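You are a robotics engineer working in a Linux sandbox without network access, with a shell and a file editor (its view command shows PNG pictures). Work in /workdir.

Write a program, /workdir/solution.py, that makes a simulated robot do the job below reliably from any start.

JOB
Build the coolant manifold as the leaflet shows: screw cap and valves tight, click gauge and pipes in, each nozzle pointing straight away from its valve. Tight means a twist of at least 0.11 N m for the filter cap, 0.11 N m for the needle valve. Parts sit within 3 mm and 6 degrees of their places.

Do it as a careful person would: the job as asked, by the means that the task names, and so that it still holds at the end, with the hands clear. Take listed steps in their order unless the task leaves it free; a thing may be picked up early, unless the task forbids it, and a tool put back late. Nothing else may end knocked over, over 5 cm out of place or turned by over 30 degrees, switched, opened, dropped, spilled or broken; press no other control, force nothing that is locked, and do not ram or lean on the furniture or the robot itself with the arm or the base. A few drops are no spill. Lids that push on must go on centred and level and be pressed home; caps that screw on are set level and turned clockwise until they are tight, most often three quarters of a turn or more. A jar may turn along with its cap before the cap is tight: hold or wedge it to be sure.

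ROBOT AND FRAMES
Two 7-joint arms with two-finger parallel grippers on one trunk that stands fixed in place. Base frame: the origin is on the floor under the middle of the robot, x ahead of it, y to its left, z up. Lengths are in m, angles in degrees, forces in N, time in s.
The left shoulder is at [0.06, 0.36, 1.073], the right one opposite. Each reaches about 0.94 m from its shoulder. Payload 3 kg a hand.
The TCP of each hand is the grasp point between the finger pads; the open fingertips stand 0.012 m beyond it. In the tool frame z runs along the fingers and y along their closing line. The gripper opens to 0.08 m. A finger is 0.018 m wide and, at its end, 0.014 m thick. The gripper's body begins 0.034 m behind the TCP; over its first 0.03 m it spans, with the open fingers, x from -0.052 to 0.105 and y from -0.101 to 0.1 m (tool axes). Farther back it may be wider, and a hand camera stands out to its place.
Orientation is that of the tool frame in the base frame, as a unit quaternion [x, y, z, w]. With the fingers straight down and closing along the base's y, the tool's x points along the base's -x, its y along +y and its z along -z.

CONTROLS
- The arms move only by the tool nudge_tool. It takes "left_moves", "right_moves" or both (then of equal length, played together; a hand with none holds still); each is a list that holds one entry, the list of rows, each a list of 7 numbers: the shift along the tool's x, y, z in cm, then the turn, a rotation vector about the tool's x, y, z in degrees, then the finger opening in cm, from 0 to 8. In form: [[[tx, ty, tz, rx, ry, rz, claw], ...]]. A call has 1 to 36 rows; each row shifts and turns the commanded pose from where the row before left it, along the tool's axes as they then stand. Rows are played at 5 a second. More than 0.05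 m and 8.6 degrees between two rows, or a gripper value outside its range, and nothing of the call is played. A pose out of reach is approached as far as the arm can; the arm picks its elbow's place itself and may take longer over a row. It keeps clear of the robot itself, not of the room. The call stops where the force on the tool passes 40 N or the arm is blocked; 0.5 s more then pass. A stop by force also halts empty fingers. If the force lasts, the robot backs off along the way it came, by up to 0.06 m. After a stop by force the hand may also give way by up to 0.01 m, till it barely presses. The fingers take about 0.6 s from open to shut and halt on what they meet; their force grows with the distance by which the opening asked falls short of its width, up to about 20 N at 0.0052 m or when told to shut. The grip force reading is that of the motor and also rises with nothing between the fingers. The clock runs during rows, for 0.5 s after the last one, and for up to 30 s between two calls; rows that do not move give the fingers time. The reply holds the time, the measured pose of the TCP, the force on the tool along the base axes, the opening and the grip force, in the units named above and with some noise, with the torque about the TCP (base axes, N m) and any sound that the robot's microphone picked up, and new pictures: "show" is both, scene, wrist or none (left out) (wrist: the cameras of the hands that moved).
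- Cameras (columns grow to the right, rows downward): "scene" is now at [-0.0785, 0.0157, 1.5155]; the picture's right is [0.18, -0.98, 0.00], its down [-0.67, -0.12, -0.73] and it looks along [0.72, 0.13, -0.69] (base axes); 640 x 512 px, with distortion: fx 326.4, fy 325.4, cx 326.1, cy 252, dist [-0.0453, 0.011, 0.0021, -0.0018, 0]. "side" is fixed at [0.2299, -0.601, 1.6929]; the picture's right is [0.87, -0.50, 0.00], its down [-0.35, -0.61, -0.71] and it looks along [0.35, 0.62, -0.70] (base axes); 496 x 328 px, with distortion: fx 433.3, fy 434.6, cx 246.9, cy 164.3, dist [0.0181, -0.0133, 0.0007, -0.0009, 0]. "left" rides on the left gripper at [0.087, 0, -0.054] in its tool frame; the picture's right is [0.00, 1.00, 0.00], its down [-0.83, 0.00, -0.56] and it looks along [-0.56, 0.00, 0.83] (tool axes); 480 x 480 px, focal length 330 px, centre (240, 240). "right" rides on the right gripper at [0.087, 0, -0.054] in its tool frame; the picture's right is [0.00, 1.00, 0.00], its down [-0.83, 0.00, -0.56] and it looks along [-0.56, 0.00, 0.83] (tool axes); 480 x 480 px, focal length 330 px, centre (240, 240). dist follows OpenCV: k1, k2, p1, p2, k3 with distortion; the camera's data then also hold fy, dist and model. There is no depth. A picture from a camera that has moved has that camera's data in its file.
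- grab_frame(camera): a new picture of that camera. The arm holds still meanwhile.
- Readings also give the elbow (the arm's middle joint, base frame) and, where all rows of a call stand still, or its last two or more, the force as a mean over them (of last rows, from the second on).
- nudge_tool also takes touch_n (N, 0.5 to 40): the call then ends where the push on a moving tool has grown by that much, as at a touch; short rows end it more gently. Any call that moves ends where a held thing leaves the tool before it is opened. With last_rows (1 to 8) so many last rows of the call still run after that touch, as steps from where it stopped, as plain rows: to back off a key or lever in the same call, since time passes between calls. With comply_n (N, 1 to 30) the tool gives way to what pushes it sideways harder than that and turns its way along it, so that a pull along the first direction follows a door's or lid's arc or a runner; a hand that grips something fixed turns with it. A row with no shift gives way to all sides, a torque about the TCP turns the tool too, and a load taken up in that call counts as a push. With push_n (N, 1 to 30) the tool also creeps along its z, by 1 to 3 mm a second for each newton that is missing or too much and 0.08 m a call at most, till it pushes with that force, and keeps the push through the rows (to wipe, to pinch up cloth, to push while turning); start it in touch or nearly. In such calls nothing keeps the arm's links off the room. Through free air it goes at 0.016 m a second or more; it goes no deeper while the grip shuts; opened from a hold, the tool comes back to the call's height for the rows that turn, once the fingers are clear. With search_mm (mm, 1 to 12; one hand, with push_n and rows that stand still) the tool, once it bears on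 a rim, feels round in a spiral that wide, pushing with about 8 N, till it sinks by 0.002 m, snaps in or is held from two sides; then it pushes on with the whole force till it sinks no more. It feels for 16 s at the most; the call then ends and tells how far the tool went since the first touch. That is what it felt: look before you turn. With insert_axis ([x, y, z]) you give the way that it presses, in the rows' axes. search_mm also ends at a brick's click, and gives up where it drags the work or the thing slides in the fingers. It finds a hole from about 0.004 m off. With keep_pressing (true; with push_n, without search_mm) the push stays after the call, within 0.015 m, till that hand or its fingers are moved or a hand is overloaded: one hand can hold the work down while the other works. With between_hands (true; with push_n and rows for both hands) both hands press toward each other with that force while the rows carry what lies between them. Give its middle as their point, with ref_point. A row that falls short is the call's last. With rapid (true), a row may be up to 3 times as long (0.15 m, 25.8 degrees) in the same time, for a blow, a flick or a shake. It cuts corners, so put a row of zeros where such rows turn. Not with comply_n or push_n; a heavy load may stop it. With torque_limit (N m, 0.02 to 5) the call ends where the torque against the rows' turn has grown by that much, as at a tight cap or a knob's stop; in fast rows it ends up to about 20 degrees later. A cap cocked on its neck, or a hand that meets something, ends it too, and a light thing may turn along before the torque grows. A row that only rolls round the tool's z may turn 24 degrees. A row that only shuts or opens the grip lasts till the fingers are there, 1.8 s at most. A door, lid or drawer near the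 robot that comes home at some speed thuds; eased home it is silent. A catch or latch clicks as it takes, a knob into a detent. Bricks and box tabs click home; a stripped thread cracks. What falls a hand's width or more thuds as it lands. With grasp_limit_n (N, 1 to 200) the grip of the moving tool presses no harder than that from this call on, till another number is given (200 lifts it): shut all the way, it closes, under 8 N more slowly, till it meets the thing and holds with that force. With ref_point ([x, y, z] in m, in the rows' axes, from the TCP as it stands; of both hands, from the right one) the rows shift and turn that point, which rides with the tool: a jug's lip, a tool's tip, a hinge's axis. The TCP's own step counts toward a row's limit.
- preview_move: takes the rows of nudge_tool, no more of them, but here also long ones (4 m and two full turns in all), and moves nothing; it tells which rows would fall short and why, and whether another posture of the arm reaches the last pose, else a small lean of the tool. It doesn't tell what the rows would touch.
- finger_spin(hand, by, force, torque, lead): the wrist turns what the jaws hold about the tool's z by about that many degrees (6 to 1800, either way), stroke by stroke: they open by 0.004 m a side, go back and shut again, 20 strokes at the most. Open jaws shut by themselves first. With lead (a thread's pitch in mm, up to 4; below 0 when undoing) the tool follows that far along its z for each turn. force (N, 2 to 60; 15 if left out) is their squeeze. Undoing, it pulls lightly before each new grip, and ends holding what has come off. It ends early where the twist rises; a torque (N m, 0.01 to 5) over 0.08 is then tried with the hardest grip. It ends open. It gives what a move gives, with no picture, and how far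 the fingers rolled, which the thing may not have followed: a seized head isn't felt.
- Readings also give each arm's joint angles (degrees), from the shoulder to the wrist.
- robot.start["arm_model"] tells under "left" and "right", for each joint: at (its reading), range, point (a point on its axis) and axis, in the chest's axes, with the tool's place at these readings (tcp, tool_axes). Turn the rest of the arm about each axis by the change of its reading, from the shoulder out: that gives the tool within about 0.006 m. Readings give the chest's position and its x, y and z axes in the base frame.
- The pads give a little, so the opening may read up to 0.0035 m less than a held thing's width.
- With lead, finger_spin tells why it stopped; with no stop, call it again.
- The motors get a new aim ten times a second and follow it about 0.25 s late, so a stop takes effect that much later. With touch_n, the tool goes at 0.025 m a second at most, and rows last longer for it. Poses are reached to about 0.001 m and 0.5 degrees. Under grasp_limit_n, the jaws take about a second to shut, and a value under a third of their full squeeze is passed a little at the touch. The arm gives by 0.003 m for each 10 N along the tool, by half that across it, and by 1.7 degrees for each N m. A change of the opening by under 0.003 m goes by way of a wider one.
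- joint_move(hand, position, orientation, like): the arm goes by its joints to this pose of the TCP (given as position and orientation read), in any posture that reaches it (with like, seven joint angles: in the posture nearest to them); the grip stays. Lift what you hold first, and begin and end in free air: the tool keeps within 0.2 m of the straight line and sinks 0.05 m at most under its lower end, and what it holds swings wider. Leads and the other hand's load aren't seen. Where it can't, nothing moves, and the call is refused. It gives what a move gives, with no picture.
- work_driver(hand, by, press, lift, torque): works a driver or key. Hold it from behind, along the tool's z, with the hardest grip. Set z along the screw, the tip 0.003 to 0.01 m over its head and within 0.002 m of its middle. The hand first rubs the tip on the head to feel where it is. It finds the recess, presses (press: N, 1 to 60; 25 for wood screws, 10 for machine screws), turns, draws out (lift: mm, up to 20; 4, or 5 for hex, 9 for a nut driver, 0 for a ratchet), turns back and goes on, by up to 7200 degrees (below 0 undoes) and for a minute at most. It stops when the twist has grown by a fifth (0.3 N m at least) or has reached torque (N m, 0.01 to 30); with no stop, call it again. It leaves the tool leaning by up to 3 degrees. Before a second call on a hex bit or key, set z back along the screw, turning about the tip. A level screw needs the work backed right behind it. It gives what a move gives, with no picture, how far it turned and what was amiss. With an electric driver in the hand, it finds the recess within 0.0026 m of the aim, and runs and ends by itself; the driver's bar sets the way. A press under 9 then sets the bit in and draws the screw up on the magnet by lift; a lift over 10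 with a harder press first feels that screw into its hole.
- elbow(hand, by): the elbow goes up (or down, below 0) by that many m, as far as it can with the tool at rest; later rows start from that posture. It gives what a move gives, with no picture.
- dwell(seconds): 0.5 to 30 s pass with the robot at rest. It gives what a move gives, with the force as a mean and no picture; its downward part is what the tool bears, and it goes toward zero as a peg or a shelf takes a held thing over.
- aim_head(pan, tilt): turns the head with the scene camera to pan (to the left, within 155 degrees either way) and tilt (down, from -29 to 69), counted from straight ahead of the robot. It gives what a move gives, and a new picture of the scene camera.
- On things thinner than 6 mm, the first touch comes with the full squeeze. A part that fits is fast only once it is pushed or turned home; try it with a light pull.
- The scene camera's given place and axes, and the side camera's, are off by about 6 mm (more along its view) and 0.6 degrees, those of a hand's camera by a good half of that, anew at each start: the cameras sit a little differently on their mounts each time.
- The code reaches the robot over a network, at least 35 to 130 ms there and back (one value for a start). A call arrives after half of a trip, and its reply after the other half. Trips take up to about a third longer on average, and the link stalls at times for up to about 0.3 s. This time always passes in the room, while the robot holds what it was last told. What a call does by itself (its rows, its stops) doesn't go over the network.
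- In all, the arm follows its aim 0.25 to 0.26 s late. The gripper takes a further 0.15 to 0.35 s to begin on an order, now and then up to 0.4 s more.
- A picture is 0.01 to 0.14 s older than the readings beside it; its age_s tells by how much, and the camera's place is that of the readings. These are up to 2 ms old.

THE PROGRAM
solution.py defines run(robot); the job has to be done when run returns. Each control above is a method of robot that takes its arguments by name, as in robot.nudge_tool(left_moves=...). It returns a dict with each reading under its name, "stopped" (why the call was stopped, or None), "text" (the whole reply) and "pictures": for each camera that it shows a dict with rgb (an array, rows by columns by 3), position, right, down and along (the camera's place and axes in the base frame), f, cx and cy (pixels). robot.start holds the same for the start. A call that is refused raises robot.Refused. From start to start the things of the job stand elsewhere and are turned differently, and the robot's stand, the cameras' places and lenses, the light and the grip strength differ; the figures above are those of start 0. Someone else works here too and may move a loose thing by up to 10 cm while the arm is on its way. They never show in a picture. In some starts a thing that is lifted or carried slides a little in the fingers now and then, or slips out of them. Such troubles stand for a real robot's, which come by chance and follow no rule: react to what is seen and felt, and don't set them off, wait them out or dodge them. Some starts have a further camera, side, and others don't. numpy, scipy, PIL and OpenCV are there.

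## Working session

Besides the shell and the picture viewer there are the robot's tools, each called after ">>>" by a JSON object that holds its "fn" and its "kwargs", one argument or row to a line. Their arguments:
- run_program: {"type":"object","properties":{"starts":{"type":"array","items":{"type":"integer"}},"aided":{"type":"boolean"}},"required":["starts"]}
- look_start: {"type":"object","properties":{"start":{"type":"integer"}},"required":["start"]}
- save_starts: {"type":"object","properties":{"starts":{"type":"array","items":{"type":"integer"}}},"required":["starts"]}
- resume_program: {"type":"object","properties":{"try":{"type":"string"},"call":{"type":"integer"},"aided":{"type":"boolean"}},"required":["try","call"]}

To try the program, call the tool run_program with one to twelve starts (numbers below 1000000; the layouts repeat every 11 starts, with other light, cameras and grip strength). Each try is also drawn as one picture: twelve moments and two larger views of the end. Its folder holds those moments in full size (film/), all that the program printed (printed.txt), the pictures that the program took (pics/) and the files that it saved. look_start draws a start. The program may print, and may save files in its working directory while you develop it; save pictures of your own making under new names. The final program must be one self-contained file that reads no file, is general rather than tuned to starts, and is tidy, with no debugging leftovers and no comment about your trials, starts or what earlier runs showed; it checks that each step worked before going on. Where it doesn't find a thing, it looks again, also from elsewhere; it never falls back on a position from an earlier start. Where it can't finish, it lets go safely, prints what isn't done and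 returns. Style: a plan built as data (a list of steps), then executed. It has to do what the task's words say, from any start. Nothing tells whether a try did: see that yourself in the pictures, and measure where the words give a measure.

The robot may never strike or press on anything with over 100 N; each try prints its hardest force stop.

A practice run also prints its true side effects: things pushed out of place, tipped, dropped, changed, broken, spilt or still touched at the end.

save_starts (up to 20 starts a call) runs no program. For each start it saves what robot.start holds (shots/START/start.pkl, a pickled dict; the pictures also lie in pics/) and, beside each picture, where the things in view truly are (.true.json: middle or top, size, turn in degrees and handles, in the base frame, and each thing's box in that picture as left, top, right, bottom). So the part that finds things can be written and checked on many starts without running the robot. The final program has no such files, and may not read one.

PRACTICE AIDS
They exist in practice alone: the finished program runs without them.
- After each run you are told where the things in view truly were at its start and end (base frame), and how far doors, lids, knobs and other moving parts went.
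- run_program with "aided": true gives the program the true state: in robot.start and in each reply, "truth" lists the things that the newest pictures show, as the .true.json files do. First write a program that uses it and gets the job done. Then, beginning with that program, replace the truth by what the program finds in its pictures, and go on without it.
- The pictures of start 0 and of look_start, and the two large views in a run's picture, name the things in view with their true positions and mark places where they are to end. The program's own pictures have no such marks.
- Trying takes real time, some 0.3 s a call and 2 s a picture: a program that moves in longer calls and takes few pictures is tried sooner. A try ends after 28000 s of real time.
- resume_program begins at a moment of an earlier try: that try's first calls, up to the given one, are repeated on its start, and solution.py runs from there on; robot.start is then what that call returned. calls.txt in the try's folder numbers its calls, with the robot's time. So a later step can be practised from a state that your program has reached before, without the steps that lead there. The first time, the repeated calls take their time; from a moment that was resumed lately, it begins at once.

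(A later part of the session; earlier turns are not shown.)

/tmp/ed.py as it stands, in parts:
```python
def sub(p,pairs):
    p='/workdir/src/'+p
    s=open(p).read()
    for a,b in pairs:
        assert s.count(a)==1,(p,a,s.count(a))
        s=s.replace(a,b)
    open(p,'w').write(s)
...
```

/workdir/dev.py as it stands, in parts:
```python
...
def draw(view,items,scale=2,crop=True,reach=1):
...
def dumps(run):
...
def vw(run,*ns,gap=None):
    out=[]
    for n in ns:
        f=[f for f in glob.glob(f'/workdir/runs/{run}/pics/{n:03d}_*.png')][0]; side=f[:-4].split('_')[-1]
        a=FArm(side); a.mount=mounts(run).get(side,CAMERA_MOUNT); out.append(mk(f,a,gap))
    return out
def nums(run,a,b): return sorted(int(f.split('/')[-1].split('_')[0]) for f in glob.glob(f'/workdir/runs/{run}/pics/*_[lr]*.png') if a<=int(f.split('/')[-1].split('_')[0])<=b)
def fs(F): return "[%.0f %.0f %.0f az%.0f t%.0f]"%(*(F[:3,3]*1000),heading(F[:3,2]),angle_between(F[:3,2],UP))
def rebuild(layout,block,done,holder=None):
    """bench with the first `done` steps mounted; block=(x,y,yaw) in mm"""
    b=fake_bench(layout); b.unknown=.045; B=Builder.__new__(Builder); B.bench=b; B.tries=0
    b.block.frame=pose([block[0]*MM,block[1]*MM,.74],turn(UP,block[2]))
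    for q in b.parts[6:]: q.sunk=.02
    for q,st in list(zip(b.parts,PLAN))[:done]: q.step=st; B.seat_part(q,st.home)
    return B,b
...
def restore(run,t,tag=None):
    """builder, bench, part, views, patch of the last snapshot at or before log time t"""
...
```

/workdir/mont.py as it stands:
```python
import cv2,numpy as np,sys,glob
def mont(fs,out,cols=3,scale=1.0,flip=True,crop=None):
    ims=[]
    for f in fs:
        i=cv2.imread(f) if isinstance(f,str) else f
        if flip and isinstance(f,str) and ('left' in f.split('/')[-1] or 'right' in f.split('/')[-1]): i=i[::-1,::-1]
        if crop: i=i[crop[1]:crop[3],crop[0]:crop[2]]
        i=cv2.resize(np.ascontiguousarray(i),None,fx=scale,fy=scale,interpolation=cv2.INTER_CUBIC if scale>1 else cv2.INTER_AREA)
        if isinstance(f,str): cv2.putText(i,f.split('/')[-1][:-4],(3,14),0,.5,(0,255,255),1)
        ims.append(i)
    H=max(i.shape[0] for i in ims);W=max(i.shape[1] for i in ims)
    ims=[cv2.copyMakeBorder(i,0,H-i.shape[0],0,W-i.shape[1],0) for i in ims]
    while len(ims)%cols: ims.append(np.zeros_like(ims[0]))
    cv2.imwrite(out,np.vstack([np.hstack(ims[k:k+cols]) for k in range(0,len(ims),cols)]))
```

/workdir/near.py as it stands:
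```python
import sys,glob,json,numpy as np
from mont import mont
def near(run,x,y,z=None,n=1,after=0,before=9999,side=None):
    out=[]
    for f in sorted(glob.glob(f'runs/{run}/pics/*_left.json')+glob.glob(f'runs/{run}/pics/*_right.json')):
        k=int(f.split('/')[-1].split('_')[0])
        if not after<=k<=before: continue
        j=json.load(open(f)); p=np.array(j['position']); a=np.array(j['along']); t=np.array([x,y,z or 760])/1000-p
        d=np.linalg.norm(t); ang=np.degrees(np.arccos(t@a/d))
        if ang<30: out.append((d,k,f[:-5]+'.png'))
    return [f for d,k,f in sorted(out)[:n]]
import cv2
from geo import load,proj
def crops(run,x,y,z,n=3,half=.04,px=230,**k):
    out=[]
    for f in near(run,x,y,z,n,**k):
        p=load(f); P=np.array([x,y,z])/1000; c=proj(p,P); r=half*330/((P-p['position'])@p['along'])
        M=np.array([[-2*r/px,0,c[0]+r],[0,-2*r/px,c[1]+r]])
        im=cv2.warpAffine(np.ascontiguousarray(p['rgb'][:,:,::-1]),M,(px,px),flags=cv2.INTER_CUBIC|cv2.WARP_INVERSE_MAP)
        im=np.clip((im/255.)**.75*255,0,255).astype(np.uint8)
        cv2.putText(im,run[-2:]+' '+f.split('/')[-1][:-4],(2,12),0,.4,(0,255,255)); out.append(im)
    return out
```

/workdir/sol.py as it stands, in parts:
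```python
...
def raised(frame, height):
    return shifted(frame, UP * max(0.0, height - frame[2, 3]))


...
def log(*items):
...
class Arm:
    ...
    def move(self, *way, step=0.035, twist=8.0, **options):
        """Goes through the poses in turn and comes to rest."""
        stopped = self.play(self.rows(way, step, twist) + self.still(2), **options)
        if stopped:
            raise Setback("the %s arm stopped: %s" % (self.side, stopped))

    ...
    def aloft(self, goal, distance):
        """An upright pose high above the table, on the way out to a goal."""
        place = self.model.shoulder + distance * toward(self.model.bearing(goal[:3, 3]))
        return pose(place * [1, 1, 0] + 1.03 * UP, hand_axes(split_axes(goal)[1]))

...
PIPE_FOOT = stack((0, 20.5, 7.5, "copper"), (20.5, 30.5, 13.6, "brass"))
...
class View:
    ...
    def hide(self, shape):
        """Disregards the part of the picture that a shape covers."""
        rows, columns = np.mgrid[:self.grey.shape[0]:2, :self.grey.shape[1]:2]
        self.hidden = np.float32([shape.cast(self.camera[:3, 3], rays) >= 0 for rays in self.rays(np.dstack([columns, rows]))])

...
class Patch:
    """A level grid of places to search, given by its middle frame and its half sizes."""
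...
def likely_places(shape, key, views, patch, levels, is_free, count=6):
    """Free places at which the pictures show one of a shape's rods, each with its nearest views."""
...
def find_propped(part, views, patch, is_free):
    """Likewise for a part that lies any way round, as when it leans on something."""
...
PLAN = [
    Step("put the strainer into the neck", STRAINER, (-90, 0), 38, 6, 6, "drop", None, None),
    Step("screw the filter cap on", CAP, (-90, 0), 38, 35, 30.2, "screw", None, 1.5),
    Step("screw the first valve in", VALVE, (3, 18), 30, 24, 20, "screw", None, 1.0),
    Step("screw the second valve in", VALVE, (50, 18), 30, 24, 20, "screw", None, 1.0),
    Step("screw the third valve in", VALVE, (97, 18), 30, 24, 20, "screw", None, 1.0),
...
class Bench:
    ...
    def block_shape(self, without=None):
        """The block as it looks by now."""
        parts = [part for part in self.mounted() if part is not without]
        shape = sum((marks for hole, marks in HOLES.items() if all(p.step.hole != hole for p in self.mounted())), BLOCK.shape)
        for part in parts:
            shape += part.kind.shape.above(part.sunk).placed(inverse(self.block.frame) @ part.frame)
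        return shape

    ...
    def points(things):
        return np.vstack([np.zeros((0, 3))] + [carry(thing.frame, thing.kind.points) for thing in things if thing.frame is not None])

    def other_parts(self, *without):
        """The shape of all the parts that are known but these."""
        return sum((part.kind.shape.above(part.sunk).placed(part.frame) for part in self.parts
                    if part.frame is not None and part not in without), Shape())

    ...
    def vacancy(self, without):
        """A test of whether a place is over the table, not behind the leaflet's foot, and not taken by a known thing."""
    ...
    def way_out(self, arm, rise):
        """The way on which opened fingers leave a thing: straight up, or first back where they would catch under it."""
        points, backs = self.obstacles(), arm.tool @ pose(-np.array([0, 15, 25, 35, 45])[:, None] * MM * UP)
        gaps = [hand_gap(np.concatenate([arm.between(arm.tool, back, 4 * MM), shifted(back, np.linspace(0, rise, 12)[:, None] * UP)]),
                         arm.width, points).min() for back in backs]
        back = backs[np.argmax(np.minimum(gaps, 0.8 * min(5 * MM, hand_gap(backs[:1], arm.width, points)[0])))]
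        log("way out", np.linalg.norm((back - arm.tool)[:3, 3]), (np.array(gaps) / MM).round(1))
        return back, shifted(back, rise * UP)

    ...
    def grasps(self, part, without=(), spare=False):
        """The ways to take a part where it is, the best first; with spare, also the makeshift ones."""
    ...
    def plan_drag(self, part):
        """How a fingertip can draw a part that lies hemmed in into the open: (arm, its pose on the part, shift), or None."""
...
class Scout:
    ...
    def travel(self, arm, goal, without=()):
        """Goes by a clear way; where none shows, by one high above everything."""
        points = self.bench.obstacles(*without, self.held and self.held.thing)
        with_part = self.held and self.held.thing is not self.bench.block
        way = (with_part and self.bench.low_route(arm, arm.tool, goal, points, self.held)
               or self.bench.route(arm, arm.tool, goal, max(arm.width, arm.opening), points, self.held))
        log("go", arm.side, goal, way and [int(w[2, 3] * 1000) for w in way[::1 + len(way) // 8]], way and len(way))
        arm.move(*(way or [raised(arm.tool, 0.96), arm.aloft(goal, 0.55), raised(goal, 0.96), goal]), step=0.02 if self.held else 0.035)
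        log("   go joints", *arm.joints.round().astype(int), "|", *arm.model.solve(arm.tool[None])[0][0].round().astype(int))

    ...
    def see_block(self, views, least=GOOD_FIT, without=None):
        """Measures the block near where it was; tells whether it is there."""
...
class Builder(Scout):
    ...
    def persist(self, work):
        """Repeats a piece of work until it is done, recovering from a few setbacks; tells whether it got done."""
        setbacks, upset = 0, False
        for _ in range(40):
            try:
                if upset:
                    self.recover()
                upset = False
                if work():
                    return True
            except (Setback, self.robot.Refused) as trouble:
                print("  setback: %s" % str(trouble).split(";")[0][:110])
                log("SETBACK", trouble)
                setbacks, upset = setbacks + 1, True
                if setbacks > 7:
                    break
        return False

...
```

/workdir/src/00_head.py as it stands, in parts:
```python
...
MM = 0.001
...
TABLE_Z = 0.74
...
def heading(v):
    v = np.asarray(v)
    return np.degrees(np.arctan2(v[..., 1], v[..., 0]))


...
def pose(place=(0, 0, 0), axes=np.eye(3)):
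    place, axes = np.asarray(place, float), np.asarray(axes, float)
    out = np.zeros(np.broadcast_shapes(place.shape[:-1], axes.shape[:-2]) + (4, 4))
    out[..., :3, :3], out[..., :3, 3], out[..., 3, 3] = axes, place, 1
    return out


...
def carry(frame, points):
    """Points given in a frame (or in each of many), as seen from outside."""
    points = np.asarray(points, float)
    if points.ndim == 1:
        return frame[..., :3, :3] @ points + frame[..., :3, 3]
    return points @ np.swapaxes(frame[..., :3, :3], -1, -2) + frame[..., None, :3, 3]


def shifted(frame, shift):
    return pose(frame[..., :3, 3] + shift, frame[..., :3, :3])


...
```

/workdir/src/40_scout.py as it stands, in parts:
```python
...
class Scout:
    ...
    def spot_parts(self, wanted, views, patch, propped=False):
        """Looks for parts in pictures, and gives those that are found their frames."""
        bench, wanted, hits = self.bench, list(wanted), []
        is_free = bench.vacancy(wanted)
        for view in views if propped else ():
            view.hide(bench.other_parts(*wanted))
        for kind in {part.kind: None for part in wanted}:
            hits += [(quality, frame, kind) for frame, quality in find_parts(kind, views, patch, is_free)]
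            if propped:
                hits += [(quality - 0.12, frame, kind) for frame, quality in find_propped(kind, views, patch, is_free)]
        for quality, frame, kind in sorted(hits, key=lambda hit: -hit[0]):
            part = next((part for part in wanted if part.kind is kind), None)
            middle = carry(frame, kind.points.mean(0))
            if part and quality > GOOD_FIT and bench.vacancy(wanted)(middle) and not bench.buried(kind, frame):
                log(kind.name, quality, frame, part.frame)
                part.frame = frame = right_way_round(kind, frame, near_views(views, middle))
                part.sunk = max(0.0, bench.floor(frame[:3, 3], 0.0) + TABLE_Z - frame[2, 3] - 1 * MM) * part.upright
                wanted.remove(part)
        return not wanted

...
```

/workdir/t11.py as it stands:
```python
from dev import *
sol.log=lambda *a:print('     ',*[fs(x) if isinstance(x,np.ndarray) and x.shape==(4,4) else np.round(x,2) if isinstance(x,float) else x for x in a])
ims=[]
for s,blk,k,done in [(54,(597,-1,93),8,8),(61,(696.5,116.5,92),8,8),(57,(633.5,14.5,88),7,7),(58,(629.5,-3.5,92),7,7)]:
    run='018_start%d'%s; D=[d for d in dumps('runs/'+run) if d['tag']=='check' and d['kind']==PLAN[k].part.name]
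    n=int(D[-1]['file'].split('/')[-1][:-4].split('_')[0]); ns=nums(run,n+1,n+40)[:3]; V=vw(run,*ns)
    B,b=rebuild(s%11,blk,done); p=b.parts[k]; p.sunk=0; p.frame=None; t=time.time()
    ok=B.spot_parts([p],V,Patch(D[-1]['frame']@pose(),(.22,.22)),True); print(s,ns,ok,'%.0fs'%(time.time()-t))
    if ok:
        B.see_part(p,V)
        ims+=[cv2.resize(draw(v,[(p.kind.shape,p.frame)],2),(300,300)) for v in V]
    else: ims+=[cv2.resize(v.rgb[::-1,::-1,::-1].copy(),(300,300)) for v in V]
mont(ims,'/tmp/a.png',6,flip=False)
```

```bash
cd /workdir; cat > t8.py <<'E'
from dev import *
sol.log=lambda *a:None
B,b,p,V,pa=restore('019_start63',1500,'take'); t=time.time()
arm,tool,shift=b.plan_drag(p); print(arm.side,fs(tool),heading(tool[:3,0]),(shift*1000).round(),'%.1fs'%(time.time()-t))
p.frame=shifted(p.frame,shift); print(len(b.grasps(p,spare=True)))
sol.log=lambda *a:print('     ',*[fs(x) if isinstance(x,np.ndarray) and x.shape==(4,4) else np.round(x,2) if isinstance(x,float) else x for x in a])
ims=[]
for s,blk,k,done in [(61,(696.5,116.5,92),8,8),(57,(633.5,14.5,88),7,7)]:
    run='018_start%d'%s; D=[d for d in dumps('runs/'+run) if d['tag']=='check' and d['kind']==PLAN[k].part.name]
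    n=int(D[-1]['file'].split('/')[-1][:-4].split('_')[0]); ns=nums(run,n+1,n+40)[:3]; V=vw(run,*ns)
    B,b=rebuild(s%11,blk,done); p=b.parts[k]; p.sunk=0; p.frame=None; B.see_block(V)
    for v in V: v.hide(b.other_parts(p))
    patch=Patch(D[-1]['frame']@pose(),(.22,.22)); free=b.vacancy([p])
    print([(x*1000).round() for x,_ in likely_places(p.kind.shape,1,V,patch,TABLE_Z+np.arange(8,70,5)*MM,free)])
    H=sorted(find_propped(p.kind,V,patch,free),key=lambda h:-h[1]); print([(fs(f),round(q,2)) for f,q in H[:3]])
    ims+=[cv2.resize(draw(v,[(p.kind.shape,H[0][0]),(b.block_shape(),b.block.frame)],2),(330,330)) for v in V[:2]]
mont(ims,'/tmp/a.png',4,flip=False)
E
OMP_NUM_THREADS=1 python t8.py; sed -n '/^def pipe_shape/,/^class Part/p' src/15_shapes.py
```

```text
right [714 -136 770 az0 t180] 149.99999999999997 [-58.  16.   0.] 7.1s
105
      block 0.66 [697 117 740 az0 t0] [696 116 740 az0 t0]
[array([719.,   3., 778.]), array([715.,  -3., 773.]), array([671., 155., 808.]), array([762., 161., 753.]), array([732., 149., 808.]), array([783., 181., 808.])]
[('[780 153 742 az157 t61]', 0.66), ('[713 -25 752 az94 t46]', 0.45), ('[808 175 804 az174 t98]', 0.34)]
      block 0.69 [633 14 740 az0 t0] [634 14 740 az0 t0]
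[array([ 645., -102.,  778.]), array([ 641., -109.,  773.]), array([654.,  48., 778.]), array([647.,  38., 808.]), array([580.,  75., 748.]), array([663., -74., 803.])]
[('[671 30 776 az136 t88]', 0.73), ('[669 26 788 az136 t91]', 0.64), ('[556 75 747 az-0 t94]', 0.17)]
def pipe_shape(height):
    """A stem with a collar, a bend toward x, and the nozzle."""
    arm, bend = height - 5.6, 18.0
    arc = [(bend * (1 - math.cos(a)), 0, arm - bend * (1 - math.sin(a))) for a in np.linspace(0, math.pi / 2, 6)]
    way = [(0, 0, 30.5)] + arc + [(38, 0, arm)]
    nozzle = ((38, 43.5, 11.2), (43.5, 50, 7), (50, 53.5, 5.4))
    return (PIPE_FOOT + Shape([rod(a, b, 7.5, "copper") for a, b in zip(way, way[1:])])
            + Shape([rod((a, 0, arm), (b, 0, arm), diameter, "brass") for a, b, diameter in nozzle]))


def hole_marks(place, diameter):
    spokes = toward(np.arange(0, 360, 15.0))
    return Shape(marks=np.hstack([place + spokes * diameter / 2, spokes]))


def plate_marks(size):
    rows = []
    for across, along in ((0, 1), (1, 0)):
        for spot in np.arange(-size[along] / 2 + 8 * MM, size[along] / 2 - 6 * MM, 6 * MM):
            for side in (-1, 1):
                normal = np.eye(3)[across] * side
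                rows.append([*(normal * size[across] / 2 + np.eye(3)[along] * spot + UP * size[2]), *-normal])
    return Shape(marks=rows)


class Part:
```

View /tmp/a.png

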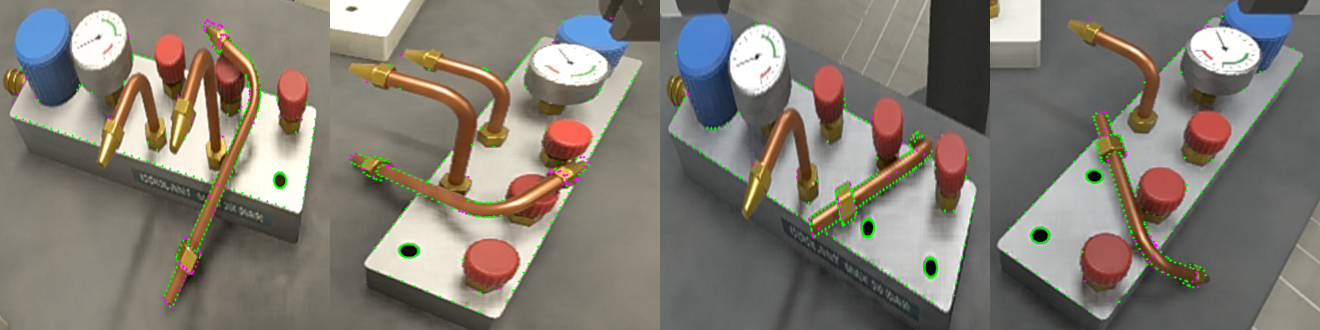

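```bash
cd /workdir; cat > /tmp/e.py <<'E'
exec(open('/tmp/ed.py').read())
sub('40_scout.py',[("middle = carry(frame, kind.points.mean(0))","middle = carry(frame, PIPE_FOOT.ends[1].mean(0) if kind.bent else kind.points.mean(0))")])
E
python /tmp/e.py; sh build.sh; sed -i 's/B,b=rebuild(s%11,blk,done); p=b.parts\[k\]; p.sunk=0; p.frame=None; t=time.time()/B,b=rebuild(s%11,blk,done); p=b.parts[k]; p.sunk=0; p.frame=None; t=time.time(); B.see_block(V)/; s/        B.see_part(p,V)/        B.see_part(p,V); G=b.grasps(p,spare=True); g=B.choose_grasp(p,PLAN[k]); print(len(G),g and g.cost)/' t11.py;  OMP_NUM_THREADS=1 python t11.py | grep -v "     "; cat hook.py; cat src/25_plan.py
```

```text
54 [805, 807, 809] True 7s
0 None
61 [904, 906, 909] True 6s
48 4.490329734429156
57 [1200, 1202, 1206] True 5s
16 8.270046924506797
58 [1014, 1016, 1019] True 9s
478 0.00751192753011324


# ---- DEV ONLY: drop practice
import random as _random
class Dropper(Builder):
    def __init__(self, robot):
        super().__init__(robot); self.rng = _random.Random(int(abs(robot.start["left_force"][0]) * 1e3 + np.asarray(robot.start["pictures"]["scene"]["rgb"]).sum()))
        self.to_drop = [self.rng.choice([STRAINER, CAP, GAUGE])] + self.rng.sample([SHORT, MIDDLE, TALL], 2)
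    def travel(self, arm, goal, without=()):
        held = self.held
        if held and held.thing.kind in self.to_drop:
            self.to_drop.remove(held.thing.kind)
            way = self.bench.low_route(arm, arm.tool, goal, self.bench.obstacles(held.thing), held)
            if way:
                rows = arm.rows(way, 0.02); k = self.rng.randint(3, max(3, min(20, len(rows) - 2)))
                rows = rows[:k + 2]
                for r in rows[max(0, k - 2):]: r[6] = float(min(8, arm.width * 100 + 0.5))
                arm.opening = min(OPEN, arm.width + 0.005)
                arm.play(rows + arm.still(4))
                log("DROPPED", held.thing.kind.name, k, len(way), arm.tool @ held.frame)
                raise Setback("practice drop")
        super().travel(arm, goal, without)
def run(robot):
    builder = Dropper(robot)
    if builder.persist(builder.survey):
        for step in PLAN:
            ok = builder.persist(lambda: builder.advance(step))
            log(("Done: " if ok else "FAILED: ") + step.title)
            if not ok:
                print("FAILED", step.title)
                builder.withdraw()
    builder.withdraw()
# ---------------------------------------------------------------- the leaflet's steps

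# hole: its place on the block. rim: the height above the table at which a part that is off centre catches.
# rest, home: the height of the part's foot when it is let down and when it is fast (all in mm).
# facing: where the part's x has to point on the block. lead: the thread's pitch in mm.
Step = namedtuple("Step", "title part hole rim rest home fastening facing lead")

PLAN = [
    Step("put the strainer into the neck", STRAINER, (-90, 0), 38, 6, 6, "drop", None, None),
    Step("screw the filter cap on", CAP, (-90, 0), 38, 35, 30.2, "screw", None, 1.5),
    Step("screw the first valve in", VALVE, (3, 18), 30, 24, 20, "screw", None, 1.0),
    Step("screw the second valve in", VALVE, (50, 18), 30, 24, 20, "screw", None, 1.0),
    Step("screw the third valve in", VALVE, (97, 18), 30, 24, 20, "screw", None, 1.0),
    Step("click the gauge in", GAUGE, (-40, 0), 30, 19, 18, "click", 0, None),
    Step("click the short pipe in", SHORT, (3, -18), 30, 11, 10, "click", -90, None),
    Step("click the middle pipe in", MIDDLE, (50, -18), 30, 11, 10, "click", -90, None),
    Step("click the tall pipe in", TALL, (97, -18), 30, 11, 10, "click", -90, None),
]
TWIST = 0.14


def stopover(step):
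    """Where a part that is not held right is let go, short of its click, to be taken anew. The last hole has most room."""
    if step.part.bent:
        return step._replace(hole=PLAN[-1].hole, home=step.rest + 6)
    return step._replace(home=step.rest + 2)


def seat(step, height, facing=None):
    """The part's frame on the block."""
    return pose(np.array([*step.hole, height]) * MM, turn(UP, (step.facing or 0.0) if facing is None else facing))
```

```bash
cd /workdir; cat > /tmp/e.py <<'E'
exec(open('/tmp/ed.py').read())
sub('40_scout.py',[("""        arm.move(*(way or [raised(arm.tool, 0.96), arm.aloft(goal, 0.55), raised(goal, 0.96), goal]), step=0.02 if self.held else 0.035)
""","""        guard = {"touch_n": 15} if self.held and not with_part else {}
        arm.move(*(way or [raised(arm.tool, 0.96), arm.aloft(goal, 0.55), raised(goal, 0.96), goal]), step=0.02 if self.held else 0.035, **guard)
""")])
sub('50_build.py',[("for _ in range(40):","for _ in range(60):"),("if setbacks > 7:","if setbacks > 9:")])
sub('30_bench.py',[('log("way out", np.linalg.norm((back - arm.tool)[:3, 3]), (np.array(gaps) / MM).round(1))','if back is not backs[0] and np.abs(back - arm.tool).max() > 1e-6: log("way out", np.linalg.norm((back - arm.tool)[:3, 3]))')])
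E
python /tmp/e.py; sh build.sh; sed -i 's/self.to_drop = .*/self.to_drop = [SHORT, MIDDLE, TALL]/' hook.py; sed -i 's/^def run(robot):/def run(robot):\n    import builtins; globals()["print"] = lambda *a: builtins.print(*a) if "setback" not in a[0] else None/' hook.py; cat sol.py hook.py > solution.py; rm -rf /tmp/src_020; cp -r src /tmp/src_020; OMP_NUM_THREADS=1 timeout 400 python t6.py 1 7 2>&1 | tail -8 | cut -c1-200
```

```text
1 | carry 6.0 l x-2 l0 -> [0.63 0.09] 75: r0.0/0 r0.0/0 l0.0/0 l0.0/0 l0.0/0 l0.0/0 r3.2/35 r1.2/19 r4.0/39 t20
7 | pull [-0.07  0.02] | carry 19.3 l x-2 l22 -> [0.67 0.58] 90: l0.0/0 l0.0/0 l0.0/0 l0.0/0 l0.0/0 l0.0/0 | carry 11.5 l x5 l12 -> [0.67 0.03] 90: r2.3/19 r0.0/4 r0.8/14 t34
```

>>> {"fn": "run_program", "kwargs": {
  "starts": [74,75,76,77,78,79,80,81,82,84]
}}

```text
start 74: the program ran to its end; ended at 2018 s after 781 calls; force stops 0; side effects: none; picture: runs/020_start74/film.png
truly, at the start (base frame, m): manifold block middle [0.735, 0.113, 0.759], turned -99.0 degrees; gauze strainer middle [0.58, 0.16, 0.764], turned -31.0 degrees; filter cap middle [0.632, -0.124, 0.756], turned 101.0 degrees; pressure gauge middle [0.813, 0.534, 0.766], turned -103.0 degrees; needle valve middle [0.609, 0.224, 0.758], turned -111.0 degrees; short nozzle pipe middle [0.783, -0.192, 0.784], turned 41.0 degrees; needle valve middle [0.83, 0.175, 0.758], turned 66.0 degrees; middle nozzle pipe middle [0.755, -0.227, 0.797], turned 67.0 degrees; needle valve middle [0.627, 0.491, 0.758], turned -131.0 degrees; tall nozzle pipe middle [0.82, -0.146, 0.809], turned 52.0 degrees; valve holder middle [0.715, 0.41, 0.75], turned -90.0 degrees
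truly, at the end (base frame, m): manifold block middle [0.666, 0.074, 0.759], turned -108.0 degrees; gauze strainer middle [0.69, 0.145, 0.77], turned -34.0 degrees; filter cap middle [0.689, 0.145, 0.786], turned 105.0 degrees; pressure gauge middle [0.674, 0.097, 0.784], turned -107.0 degrees; needle valve middle [0.678, 0.051, 0.779], turned -109.0 degrees; short nozzle pipe middle [0.621, 0.069, 0.788], turned -108.0 degrees; needle valve middle [0.663, 0.006, 0.779], turned 18.0 degrees; middle nozzle pipe middle [0.607, 0.024, 0.8], turned -108.0 degrees; needle valve middle [0.648, -0.039, 0.779], turned -125.0 degrees; tall nozzle pipe middle [0.592, -0.02, 0.813], turned -108.0 degrees
Not right: the short nozzle pipe has clicked in 106 degrees askew

start 75: the program ran to its end; ended at 3309 s after 1573 calls; force stops 0; side effects: none; picture: runs/020_start75/film.png
truly, at the start (base frame, m): manifold block middle [0.717, 0.013, 0.759], turned 178.0 degrees; gauze strainer middle [0.679, -0.078, 0.764], turned -94.0 degrees; filter cap middle [0.82, 0.153, 0.756], turned -38.0 degrees; pressure gauge middle [0.644, 0.23, 0.766], turned 140.0 degrees; needle valve middle [0.849, 0.494, 0.758], turned 127.0 degrees; short nozzle pipe middle [0.793, -0.151, 0.784], turned 57.0 degrees; needle valve middle [0.579, 0.173, 0.758], turned 75.0 degrees; middle nozzle pipe middle [0.775, -0.192, 0.797], turned 82.0 degrees; needle valve middle [0.665, 0.131, 0.758], turned 7.0 degrees; tall nozzle pipe middle [0.817, -0.097, 0.809], turned 67.0 degrees; valve holder middle [0.715, 0.41, 0.75], turned -90.0 degrees
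truly, at the end (base frame, m): manifold block middle [0.677, 0.038, 0.759], turned -138.0 degrees; gauze strainer middle [0.733, 0.088, 0.77], turned -80.0 degrees; filter cap middle [0.732, 0.088, 0.786], turned -31.0 degrees; pressure gauge middle [0.695, 0.054, 0.784], turned -140.0 degrees; needle valve middle [0.606, -0.051, 0.779], turned 134.0 degrees; short nozzle pipe middle [0.635, 0.055, 0.788], turned -137.0 degrees; needle valve middle [0.641, -0.02, 0.779], turned 81.0 degrees; middle nozzle pipe middle [0.601, 0.024, 0.8], turned -138.0 degrees; needle valve middle [0.675, 0.012, 0.779], turned 13.0 degrees; tall nozzle pipe middle [0.566, -0.008, 0.813], turned -138.0 degrees

start 76: the program ran to its end; ended at 2269 s after 829 calls; force stops 0; side effects: none; picture: runs/020_start76/film.png
truly, at the start (base frame, m): manifold block middle [0.81, 0.13, 0.759], turned 89.0 degrees; gauze strainer middle [0.697, 0.1, 0.764], turned 64.0 degrees; filter cap middle [0.747, -0.274, 0.756], turned -28.0 degrees; pressure gauge middle [0.646, 0.173, 0.766], turned 17.0 degrees; needle valve middle [0.59, 0.403, 0.758], turned -16.0 degrees; short nozzle pipe middle [0.781, -0.143, 0.784], turned 87.0 degrees; needle valve middle [0.788, 0.564, 0.749], turned -37.0 degrees; middle nozzle pipe middle [0.787, -0.187, 0.797], turned 112.0 degrees; needle valve middle [0.678, 0.306, 0.749], turned 128.0 degrees; tall nozzle pipe middle [0.775, -0.084, 0.809], turned 97.0 degrees; valve holder middle [0.742, 0.431, 0.75], turned -120.0 degrees; pipe holder middle [0.758, -0.142, 0.753], turned -83.0 degrees
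truly, at the end (base frame, m): manifold block middle [0.61, -0.015, 0.759], turned 91.0 degrees; gauze strainer middle [0.611, -0.09, 0.77], turned 51.0 degrees; filter cap middle [0.611, -0.089, 0.786], turned -4.0 degrees; pressure gauge middle [0.61, -0.039, 0.784], turned 90.0 degrees; needle valve middle [0.59, 0.051, 0.779], turned -45.0 degrees; short nozzle pipe middle [0.65, 0.004, 0.788], turned 90.0 degrees; needle valve middle [0.59, 0.098, 0.779], turned 170.0 degrees; middle nozzle pipe middle [0.649, 0.052, 0.8], turned 92.0 degrees; needle valve middle [0.591, 0.004, 0.779], turned 68.0 degrees; tall nozzle pipe middle [0.649, 0.099, 0.813], turned 91.0 degrees
Not right: the short nozzle pipe has clicked in 117 degrees askew
Not right: the middle nozzle pipe has clicked in 134 degrees askew

start 77: the program ran to its end; ended at 2816 s after 1035 calls; force stops 0; side effects: none; picture: runs/020_start77/film.png
truly, at the start (base frame, m): manifold block middle [0.812, 0.051, 0.759], turned -175.0 degrees; gauze strainer middle [0.706, 0.13, 0.764], turned -93.0 degrees; filter cap middle [0.628, -0.117, 0.756], turned -142.0 degrees; pressure gauge middle [0.867, 0.368, 0.766], turned 159.0 degrees; needle valve middle [0.606, 0.369, 0.758], turned -80.0 degrees; short nozzle pipe middle [0.834, -0.161, 0.784], turned 91.0 degrees; needle valve middle [0.744, 0.214, 0.758], turned -138.0 degrees; middle nozzle pipe middle [0.842, -0.205, 0.797], turned 116.0 degrees; needle valve middle [0.664, 0.128, 0.758], turned -8.0 degrees; tall nozzle pipe middle [0.824, -0.103, 0.809], turned 101.0 degrees; pipe holder middle [0.81, -0.161, 0.753], turned -79.0 degrees; valve holder middle [0.715, 0.41, 0.75], turned -90.0 degrees
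truly, at the end (base frame, m): manifold block middle [0.57, 0.079, 0.759], turned 92.0 degrees; gauze strainer middle [0.573, 0.004, 0.77], turned -91.0 degrees; filter cap middle [0.573, 0.004, 0.786], turned 113.0 degrees; pressure gauge middle [0.571, 0.054, 0.784], turned 92.0 degrees; needle valve middle [0.548, 0.19, 0.779], turned -75.0 degrees; short nozzle pipe middle [0.828, -0.141, 0.76], turned 137.0 degrees; needle valve middle [0.549, 0.143, 0.779], turned -135.0 degrees; middle nozzle pipe middle [0.608, 0.146, 0.8], turned 93.0 degrees; needle valve middle [0.551, 0.096, 0.779], turned -2.0 degrees; tall nozzle pipe middle [0.607, 0.193, 0.813], turned 93.0 degrees
FAILED click the short pipe in

start 78: the program ran to its end; ended at 2539 s after 863 calls; force stops 0; side effects: none; picture: runs/020_start78/film.png
truly, at the start (base frame, m): manifold block middle [0.714, 0.155, 0.759], turned 162.0 degrees; gauze strainer middle [0.703, -0.018, 0.764], turned 169.0 degrees; filter cap middle [0.666, -0.261, 0.756], turned 76.0 degrees; pressure gauge middle [0.677, 0.57, 0.766], turned 41.0 degrees; needle valve middle [0.592, 0.494, 0.758], turned -171.0 degrees; short nozzle pipe middle [0.895, -0.091, 0.784], turned 60.0 degrees; needle valve middle [0.622, 0.323, 0.758], turned -34.0 degrees; middle nozzle pipe middle [0.88, -0.133, 0.797], turned 85.0 degrees; needle valve middle [0.737, 0.554, 0.758], turned -68.0 degrees; tall nozzle pipe middle [0.917, -0.036, 0.809], turned 70.0 degrees; valve holder middle [0.715, 0.41, 0.75], turned -90.0 degrees
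truly, at the end (base frame, m): manifold block middle [0.622, 0.09, 0.759], turned 90.0 degrees; gauze strainer middle [0.623, 0.017, 0.77], turned 168.0 degrees; filter cap middle [0.623, 0.016, 0.786], turned 84.0 degrees; pressure gauge middle [0.623, 0.066, 0.784], turned 89.0 degrees; needle valve middle [0.604, 0.156, 0.779], turned -165.0 degrees; short nozzle pipe middle [0.663, 0.11, 0.788], turned 92.0 degrees; needle valve middle [0.604, 0.109, 0.779], turned -23.0 degrees; middle nozzle pipe middle [0.663, 0.156, 0.8], turned 90.0 degrees; needle valve middle [0.604, 0.203, 0.779], turned -62.0 degrees; tall nozzle pipe middle [0.928, -0.009, 0.765], turned 32.0 degrees
FAILED click the tall pipe in

start 79: the program ran to its end; ended at 2546 s after 1169 calls; force stops 0; side effects: none; picture: runs/020_start79/film.png
truly, at the start (base frame, m): manifold block middle [0.832, 0.109, 0.759], turned 176.0 degrees; gauze strainer middle [0.623, 0.033, 0.764], turned -80.0 degrees; filter cap middle [0.653, -0.202, 0.756], turned -8.0 degrees; pressure gauge middle [0.69, 0.196, 0.766], turned -127.0 degrees; needle valve middle [0.624, 0.511, 0.758], turned 42.0 degrees; short nozzle pipe middle [0.844, -0.049, 0.784], turned 116.0 degrees; needle valve middle [0.743, 0.271, 0.758], turned 70.0 degrees; middle nozzle pipe middle [0.871, -0.085, 0.797], turned 142.0 degrees; needle valve middle [0.653, 0.455, 0.758], turned 44.0 degrees; tall nozzle pipe middle [0.81, -0.001, 0.809], turned 126.0 degrees; pipe holder middle [0.823, -0.059, 0.753], turned -54.0 degrees; valve holder middle [0.715, 0.41, 0.75], turned -90.0 degrees
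truly, at the end (base frame, m): manifold block middle [0.675, 0.032, 0.759], turned 90.0 degrees; gauze strainer middle [0.676, -0.042, 0.77], turned 128.0 degrees; filter cap middle [0.676, -0.042, 0.786], turned 16.0 degrees; pressure gauge middle [0.675, 0.008, 0.784], turned 91.0 degrees; needle valve middle [0.656, 0.145, 0.779], turned 58.0 degrees; short nozzle pipe middle [0.716, 0.05, 0.788], turned 89.0 degrees; needle valve middle [0.657, 0.051, 0.779], turned 89.0 degrees; middle nozzle pipe middle [0.716, 0.098, 0.8], turned 90.0 degrees; needle valve middle [0.657, 0.098, 0.779], turned 108.0 degrees; tall nozzle pipe middle [0.715, 0.145, 0.813], turned 90.0 degrees

start 80: the program ran to its end; ended at 2259 s after 791 calls; force stops 0; side effects: none; picture: runs/020_start80/film.png
truly, at the start (base frame, m): manifold block middle [0.8, 0.18, 0.759], turned 31.0 degrees; gauze strainer middle [0.607, -0.288, 0.764], turned 23.0 degrees; filter cap middle [0.677, -0.052, 0.756], turned -157.0 degrees; pressure gauge middle [0.741, 0.487, 0.754], turned 16.0 degrees; needle valve middle [0.618, 0.167, 0.758], turned 151.0 degrees; short nozzle pipe middle [0.824, -0.15, 0.784], turned 60.0 degrees; needle valve middle [0.721, 0.015, 0.758], turned -173.0 degrees; middle nozzle pipe middle [0.809, -0.192, 0.797], turned 85.0 degrees; needle valve middle [0.838, 0.422, 0.758], turned -77.0 degrees; tall nozzle pipe middle [0.845, -0.094, 0.809], turned 70.0 degrees; pipe holder middle [0.803, -0.138, 0.753], turned -110.0 degrees; valve holder middle [0.669, 0.435, 0.75], turned -105.0 degrees
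truly, at the end (base frame, m): manifold block middle [0.636, 0.046, 0.759], turned 59.0 degrees; gauze strainer middle [0.598, -0.017, 0.77], turned 37.0 degrees; filter cap middle [0.598, -0.018, 0.786], turned -148.0 degrees; pressure gauge middle [0.623, 0.025, 0.784], turned 58.0 degrees; needle valve middle [0.63, 0.071, 0.779], turned 136.0 degrees; short nozzle pipe middle [0.68, 0.041, 0.788], turned 58.0 degrees; needle valve middle [0.654, 0.112, 0.779], turned -154.0 degrees; middle nozzle pipe middle [0.705, 0.082, 0.8], turned 59.0 degrees; needle valve middle [0.678, 0.152, 0.779], turned -64.0 degrees; tall nozzle pipe middle [0.87, 0.0, 0.748], turned 168.0 degrees
FAILED click the tall pipe in

start 81: the program ran to its end; ended at 5244 s after 2322 calls; force stops 0; side effects: none; picture: runs/020_start81/film.png
truly, at the start (base frame, m): manifold block middle [0.728, 0.068, 0.759], turned 4.0 degrees; gauze strainer middle [0.648, -0.119, 0.764], turned 104.0 degrees; filter cap middle [0.607, -0.24, 0.756], turned -135.0 degrees; pressure gauge middle [0.606, 0.436, 0.766], turned 54.0 degrees; needle valve middle [0.848, 0.313, 0.758], turned -81.0 degrees; short nozzle pipe middle [0.834, -0.178, 0.784], turned 56.0 degrees; needle valve middle [0.773, 0.142, 0.758], turned 139.0 degrees; middle nozzle pipe middle [0.816, -0.219, 0.797], turned 81.0 degrees; needle valve middle [0.789, 0.276, 0.758], turned 162.0 degrees; tall nozzle pipe middle [0.859, -0.124, 0.809], turned 66.0 degrees; valve holder middle [0.715, 0.41, 0.75], turned -90.0 degrees
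truly, at the end (base frame, m): manifold block middle [0.651, 0.077, 0.759], turned 90.0 degrees; gauze strainer middle [0.652, 0.002, 0.77], turned 104.0 degrees; filter cap middle [0.651, 0.003, 0.786], turned -126.0 degrees; pressure gauge middle [0.651, 0.053, 0.784], turned 88.0 degrees; needle valve middle [0.634, 0.19, 0.779], turned -29.0 degrees; short nozzle pipe middle [0.692, 0.096, 0.788], turned 91.0 degrees; needle valve middle [0.633, 0.096, 0.779], turned 144.0 degrees; middle nozzle pipe middle [0.693, 0.143, 0.8], turned 90.0 degrees; needle valve middle [0.634, 0.143, 0.779], turned 169.0 degrees; tall nozzle pipe middle [0.693, 0.189, 0.813], turned 89.0 degrees
FAILED put the strainer into the neck
Not right: the short nozzle pipe has clicked in 150 degrees askew

start 82: the program ran to its end; ended at 4658 s after 1629 calls; force stops 1, the hardest at 40 N; side effects: none; picture: runs/020_start82/film.png
truly, at the start (base frame, m): manifold block middle [0.568, -0.491, 0.759], turned -138.0 degrees; gauze strainer middle [0.653, -0.541, 0.764], turned -110.0 degrees; filter cap middle [0.364, -0.544, 0.756], turned -75.0 degrees; pressure gauge middle [0.901, -0.134, 0.766], turned -32.0 degrees; needle valve middle [0.53, -0.295, 0.758], turned -35.0 degrees; short nozzle pipe middle [0.438, -0.7, 0.784], turned 48.0 degrees; needle valve middle [0.602, -0.262, 0.758], turned -37.0 degrees; middle nozzle pipe middle [0.414, -0.738, 0.797], turned 73.0 degrees; needle valve middle [0.559, -0.375, 0.758], turned -153.0 degrees; tall nozzle pipe middle [0.47, -0.65, 0.809], turned 58.0 degrees; valve holder middle [0.76, -0.251, 0.75], turned -135.0 degrees
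truly, at the end (base frame, m): manifold block middle [0.631, -0.448, 0.759], turned -168.0 degrees; gauze strainer middle [0.705, -0.433, 0.77], turned -111.0 degrees; filter cap middle [0.704, -0.433, 0.786], turned -38.0 degrees; pressure gauge middle [0.655, -0.443, 0.784], turned -169.0 degrees; needle valve middle [0.525, -0.489, 0.779], turned -156.0 degrees; short nozzle pipe middle [0.467, -0.937, 0.749], turned -87.0 degrees; needle valve middle [0.571, -0.479, 0.779], turned -39.0 degrees; middle nozzle pipe middle [0.315, -0.877, 0.796], turned -1.0 degrees; needle valve middle [0.617, -0.47, 0.779], turned -154.0 degrees; tall nozzle pipe middle [0.581, -0.834, 0.748], turned -107.0 degrees
FAILED click the short pipe in
FAILED click the middle pipe in
FAILED click the tall pipe in

start 84: the program ran to its end; ended at 2334 s after 732 calls; force stops 0; side effects: none; picture: runs/020_start84/film.png
truly, at the start (base frame, m): manifold block middle [0.893, 0.127, 0.759], turned 103.0 degrees; gauze strainer middle [0.641, 0.205, 0.764], turned -109.0 degrees; filter cap middle [0.721, 0.075, 0.756], turned -150.0 degrees; pressure gauge middle [0.757, 0.554, 0.766], turned 15.0 degrees; needle valve middle [0.655, 0.36, 0.758], turned -93.0 degrees; short nozzle pipe middle [0.798, -0.194, 0.784], turned 43.0 degrees; needle valve middle [0.741, 0.252, 0.758], turned 143.0 degrees; middle nozzle pipe middle [0.772, -0.23, 0.797], turned 68.0 degrees; needle valve middle [0.622, 0.003, 0.758], turned -89.0 degrees; tall nozzle pipe middle [0.835, -0.147, 0.809], turned 53.0 degrees; pipe holder middle [0.782, -0.177, 0.753], turned -127.0 degrees; valve holder middle [0.765, 0.41, 0.75], turned -90.0 degrees
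truly, at the end (base frame, m): manifold block middle [0.675, 0.074, 0.759], turned 90.0 degrees; gauze strainer middle [0.674, -0.001, 0.77], turned 71.0 degrees; filter cap middle [0.674, 0.0, 0.786], turned 52.0 degrees; pressure gauge middle [0.675, 0.05, 0.784], turned 91.0 degrees; needle valve middle [0.657, 0.093, 0.779], turned 91.0 degrees; short nozzle pipe middle [0.811, -0.179, 0.76], turned 95.0 degrees; needle valve middle [0.657, 0.14, 0.779], turned 8.0 degrees; middle nozzle pipe middle [0.716, 0.14, 0.8], turned 90.0 degrees; needle valve middle [0.657, 0.187, 0.779], turned 80.0 degrees; tall nozzle pipe middle [0.716, 0.187, 0.813], turned 90.0 degrees
FAILED click the short pipe in
```

```bash
cd /workdir; cat > ev.py <<'E'
import sys,re
run,a=sys.argv[1],sys.argv[2]; n=int(sys.argv[3]) if len(sys.argv)>3 else 40; stop=sys.argv[4] if len(sys.argv)>4 else None
out=[];on=False;hops=0
for l in open(f'runs/{run}/log.txt'):
    on=on or re.search(a,l)
    if not on: continue
    t,s=l.strip().split(' ',1); s=s.strip()
    s=re.sub(r' nozzle pipe|needle |pressure |gauze |filter |the ','',s); s=re.sub(r'(\d\d)\.\d+',r'\1',s); s=re.sub(r'(t\d)\.\d+',r'\1',s); s=re.sub(r'(y-?\d)\.\d+',r'\1',s); s=re.sub(r'(\d\.\d\d)\d+',r'\1',s)
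    w=s.split()[0]
    if w=='hop': hops+=1; continue
    if w in('short','middle','tall','strainer','cap','gauge','valve'):
        if not s.endswith('None') and float(s.split()[1])>.42: continue
        if float(s.split()[1])<.42 and ' t0]' in s and s.endswith('None') and w in('short','middle','tall'): continue
        s=s[:s.index(']')+1]+('' if s.endswith('None') else ' lost')
    elif w=='SETBACK':
        if 'practice' in s: continue
        s='!'+re.sub(r'stopped in row \d+ \(\w+ hand\): ','',s[8:])[:60]
    elif w=='in': s+=' h%d'%hops; hops=0
    elif w=='grasp': s=' '.join(s.split()[:4])+(' S' if 'True' in s else ' w'+s.split()[-1])
    elif w=='carry': s=s[:s.index(']')+1]
    elif w=='check': s=' '.join(s.split()[:2])
    elif w=='DROPPED': s='DROP '+s.split(' ',1)[1]
    elif w not in('drag','pull','set','Done:','FAILED:','REFUSED','twisted'): continue
    out.append((t+':' if w in('grasp','DROPPED','drag','SETBACK') else '')+s)
    if len(out)>=n or (stop and re.search(stop,l)): break
print(' | '.join(out))
E
python ev.py 020_start77 "DROPPED short" 45 FAILED; echo; python ev.py 020_start84 "DROPPED short" 45 FAILED; echo; python ev.py 020_start78 "DROPPED tall" 35; echo;  python ev.py 020_start80 "DROPPED tall" 35
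```

```text
1438:DROP short 4 31 [741 -160 793 y24 t0] | short 0.54 [789 -156 773 y-40 t88] | short 0.57 [789 -157 774 y-40 t89] | 1599:!there was no way to take short | short 0.57 [789 -157 774 y-40 t89] | 1695:!there was no way to take short | short 0.56 [789 -156 774 y-41 t89] | 1806:!there was no way to take short | short 0.57 [789 -156 774 y-41 t89] | 1911:!there was no way to take short | short 0.56 [789 -157 773 y-40 t88] | 2021:!there was no way to take short | short 0.56 [789 -156 773 y-40 t88] | 2108:!there was no way to take short | short 0.54 [789 -156 773 y-40 t89] | 2204:!there was no way to take short | short 0.54 [789 -156 774 y-40 t89] | 2302:!there was no way to take short | short 0.55 [789 -156 774 y-40 t89] | 2404:!there was no way to take short | FAILED: click short pipe in

1271:DROP short 3 18 [744 -138 793 y-23 t0] | short 0.62 [771 -164 773 y-83 t89] | carry 11 [673 95 767 y-89 t180] | short 0.61 [771 -164 774 y-83 t89] | 1480:!there was no way to take short | short 0.62 [771 -164 774 y-83 t89] | 1585:!there was no way to take short | short 0.62 [771 -164 774 y-83 t89] | 1673:!there was no way to take short | short 0.60 [771 -164 774 y-83 t89] | 1776:!there was no way to take short | short 0.61 [771 -164 774 y-83 t89] | 1885:!there was no way to take short | short 0.61 [771 -164 774 y-83 t89] | 1983:!there was no way to take short | short 0.60 [771 -164 774 y-83 t89] | 2075:!there was no way to take short | short 0.59 [771 -164 774 y-83 t89] | 2151:!there was no way to take short | short 0.61 [771 -164 774 y-83 t89] | 2227:!there was no way to take short | FAILED: click short pipe in

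2500:DROP tall 3 28 [855 11 795 y16 t0] | tall 0.62 [898 -67 784 y128 t110] | 2582:drag right [897 -64 802 y15 t140] [0.01, -0.05, 0.0] | tall 0.64 [906 -68 785 y136 t110] | 2636:!there was no way to take tall | tall 0.61 [906 -68 785 y136 t111] | 2728:!there was no way to take tall | tall 0.61 [906 -68 784 y136 t110] | 2829:!there was no way to take tall | tall 0.62 [906 -68 784 y136 t110] | 2901:!there was no way to take tall | tall 0.59 [906 -68 784 y136 t110] | 3004:!there was no way to take tall | tall 0.62 [906 -68 785 y136 t110] | 3079:!there was no way to take tall | tall 0.59 [906 -68 784 y136 t110] | 3137:!there was no way to take tall | tall 0.61 [906 -68 784 y136 t110] | 3204:!there was no way to take tall | tall 0.61 [906 -68 784 y136 t110] | 3276:!there was no way to take tall | FAILED: click tall pipe in

2050:DROP tall 9 20 [798 21 762 y-23 t0] | tall 0.63 [829 -11 749 y-71 t92] | 2108:drag left [832 -7.3 767 y-15 t155] [0.0, 0.06, 0.0] | tall 0.58 [830 21 749 y-132 t92] | 2164:!there was no way to take tall | 2180:drag left [832 18 767 y-30 t155] [0.03, 0.05, 0.0] | tall 0.60 [867 67 749 y-155 t93] | 2239:!there was no way to take tall | 2256:drag left [866 63 767 y150 t155] [0.0, 0.06, 0.0] | tall 0.59 [871 66 749 y-160 t93] | 2309:!there was no way to take tall | tall 0.61 [871 66 749 y-160 t93] | 2393:!there was no way to take tall | tall 0.61 [871 66 748 y-160 t93] | 2466:!there was no way to take tall | tall 0.63 [871 66 749 y-160 t93] | 2564:!there was no way to take tall | tall 0.62 [872 66 749 y-160 t93] | 2655:!there was no way to take tall | tall 0.59 [871 66 749 y-160 t93] | 2738:!there was no way to take tall | tall 0.61 [872 66 748 y-160 t92] | 2823:!there was no way to take tall | FAILED: click tall pipe in
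```

```bash
cd /workdir; cat > t8.py <<'E'
from dev import *
from near import *
ims=[]
for s,k,P in ((77,'short',(828,-141,765)),(84,'short',(811,-179,765)),(78,'tall',(925,-20,770)),(80,'tall',(870,0,750))):
    run='020_start%d'%s
    n=[int(d['file'].split('/')[-1].split('_')[0]) for d in dumps('runs/'+run) if d['tag']=='closed' and k in d['kind']][0]
    ims+=crops(run,*P,1,.11,300,after=n+(1 if s!=80 else 150))
mont(ims,'/tmp/a.png',4,flip=False)
E
python t8.py;  python ev.py 020_start82 "DROPPED short" 110; echo; python ev.py 020_start81 "grasp" 14
```

```text
1280:DROP short 19 30 [423 -567 827 y24 t7] | short 0.60 [646 -480 754 y141 t100] | 1372:drag right [581 -517 766 y105 t180] [0.01, -0.05, 0.0] | short 0.58 [649 -488 749 y136 t93] | 1433:!there was no way to take short | 1459:drag right [617 -522 764 y120 t180] [-0.0, -0.06, 0.0] | short 0.55 [649 -487 752 y137 t98] | 1514:!there was no way to take short | 1543:drag right [570 -512 765 y-90 t168] [-0.0, -0.06, 0.0] | short 0.56 [652 -496 749 y134 t93] | 1613:!there was no way to take short | 1637:drag right [583 -529 762 y75 t168] [-0.03, -0.05, 0.0] | short 0.57 [652 -497 749 y134 t93] | 1709:!there was no way to take short | 1734:drag right [618 -529 763 y-90 t180] [-0.03, -0.05, 0.0] | short 0.59 [633 -514 749 y137 t93] | 1820:!there was no way to take short | 1875:grasp 7.71 right 25 w0.00 | set down [446 -991 750 y33 t91] | short 0.56 [446 -989 749 y32 t93] | 2041:grasp 3.96 right 23 w0.00 | in 17 h1 | check 0 | middle 0.30 [391 -729 745 y-53 t0] lost | tall 0.18 [457 -630 745 y-45 t0] lost | short 0.57 [457 -355 749 y145 t93] | 2183:grasp 3.8 right 59 w0.00 | 2189:!fingers closed to 0.0 mm instead of 7.2 | 2226:grasp 7.02 right 26 w0.00 | in 17 h7 | check 0 | short 0.59 [494 -505 749 y54 t93] | 2450:grasp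 8.64 right 40 w0.00 | set down [411 -836 750 y30 t92] | short 0.52 [426 -956 749 y-33 t93] | 2591:grasp 3.38 right 48 w0.00 | 2593:!fingers met something on their way down | 2637:grasp 5.78 right 26 w0.00 | 2639:!fingers met something on their way down | 2673:grasp 11 right 45 w0.00 | 2679:!fingers met something on their way down | FAILED: click short pipe in | middle 0.54 [488 -801 810 y-73 t115] | middle 0.29 [492 -807 812 y-59 t117] lost | middle 0.45 [517 -807 751 y-119 t94] | 3186:grasp 7.21 right 34 w0.01 | 3193:!fingers closed to 0.1 mm instead of 10 | 3335:grasp 6.87 right 19 w0.01 | 3343:!fingers closed to 0.0 mm instead of 10 | 3479:grasp 7.58 right 23 w0.00 | 3485:!fingers closed to 0.1 mm instead of 7.2 | 3685:grasp 8.82 right 13 w0.01 | 3691:!fingers closed to 0.3 mm instead of 10 | 3761:grasp 11 right 36 w0.01 | 3766:!fingers closed to 0.1 mm instead of 10 | FAILED: click middle pipe in | 4019:!tall is not to be found | 4174:!tall is not to be found | 4327:!tall is not to be found | 4477:!tall is not to be found | 4624:!tall is not to be found | 4782:!tall is not to be found | 4932:!tall is not to be found | 5092:!tall is not to be found | 5248:!tall is not to be found | 5399:!tall is not to be found | FAILED: click tall pipe in

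249:grasp 4.21e-09 right 0 S | in 5.92 h0 | check 0.34 | 438:!strainer is not to be found | 580:!strainer is not to be found | 725:!strainer is not to be found | 906:!strainer is not to be found | 1092:!strainer is not to be found | 1274:!strainer is not to be found | 1477:!strainer is not to be found | 1677:!strainer is not to be found | 1886:!strainer is not to be found | 2091:!strainer is not to be found | FAILED: put strainer into neck
```

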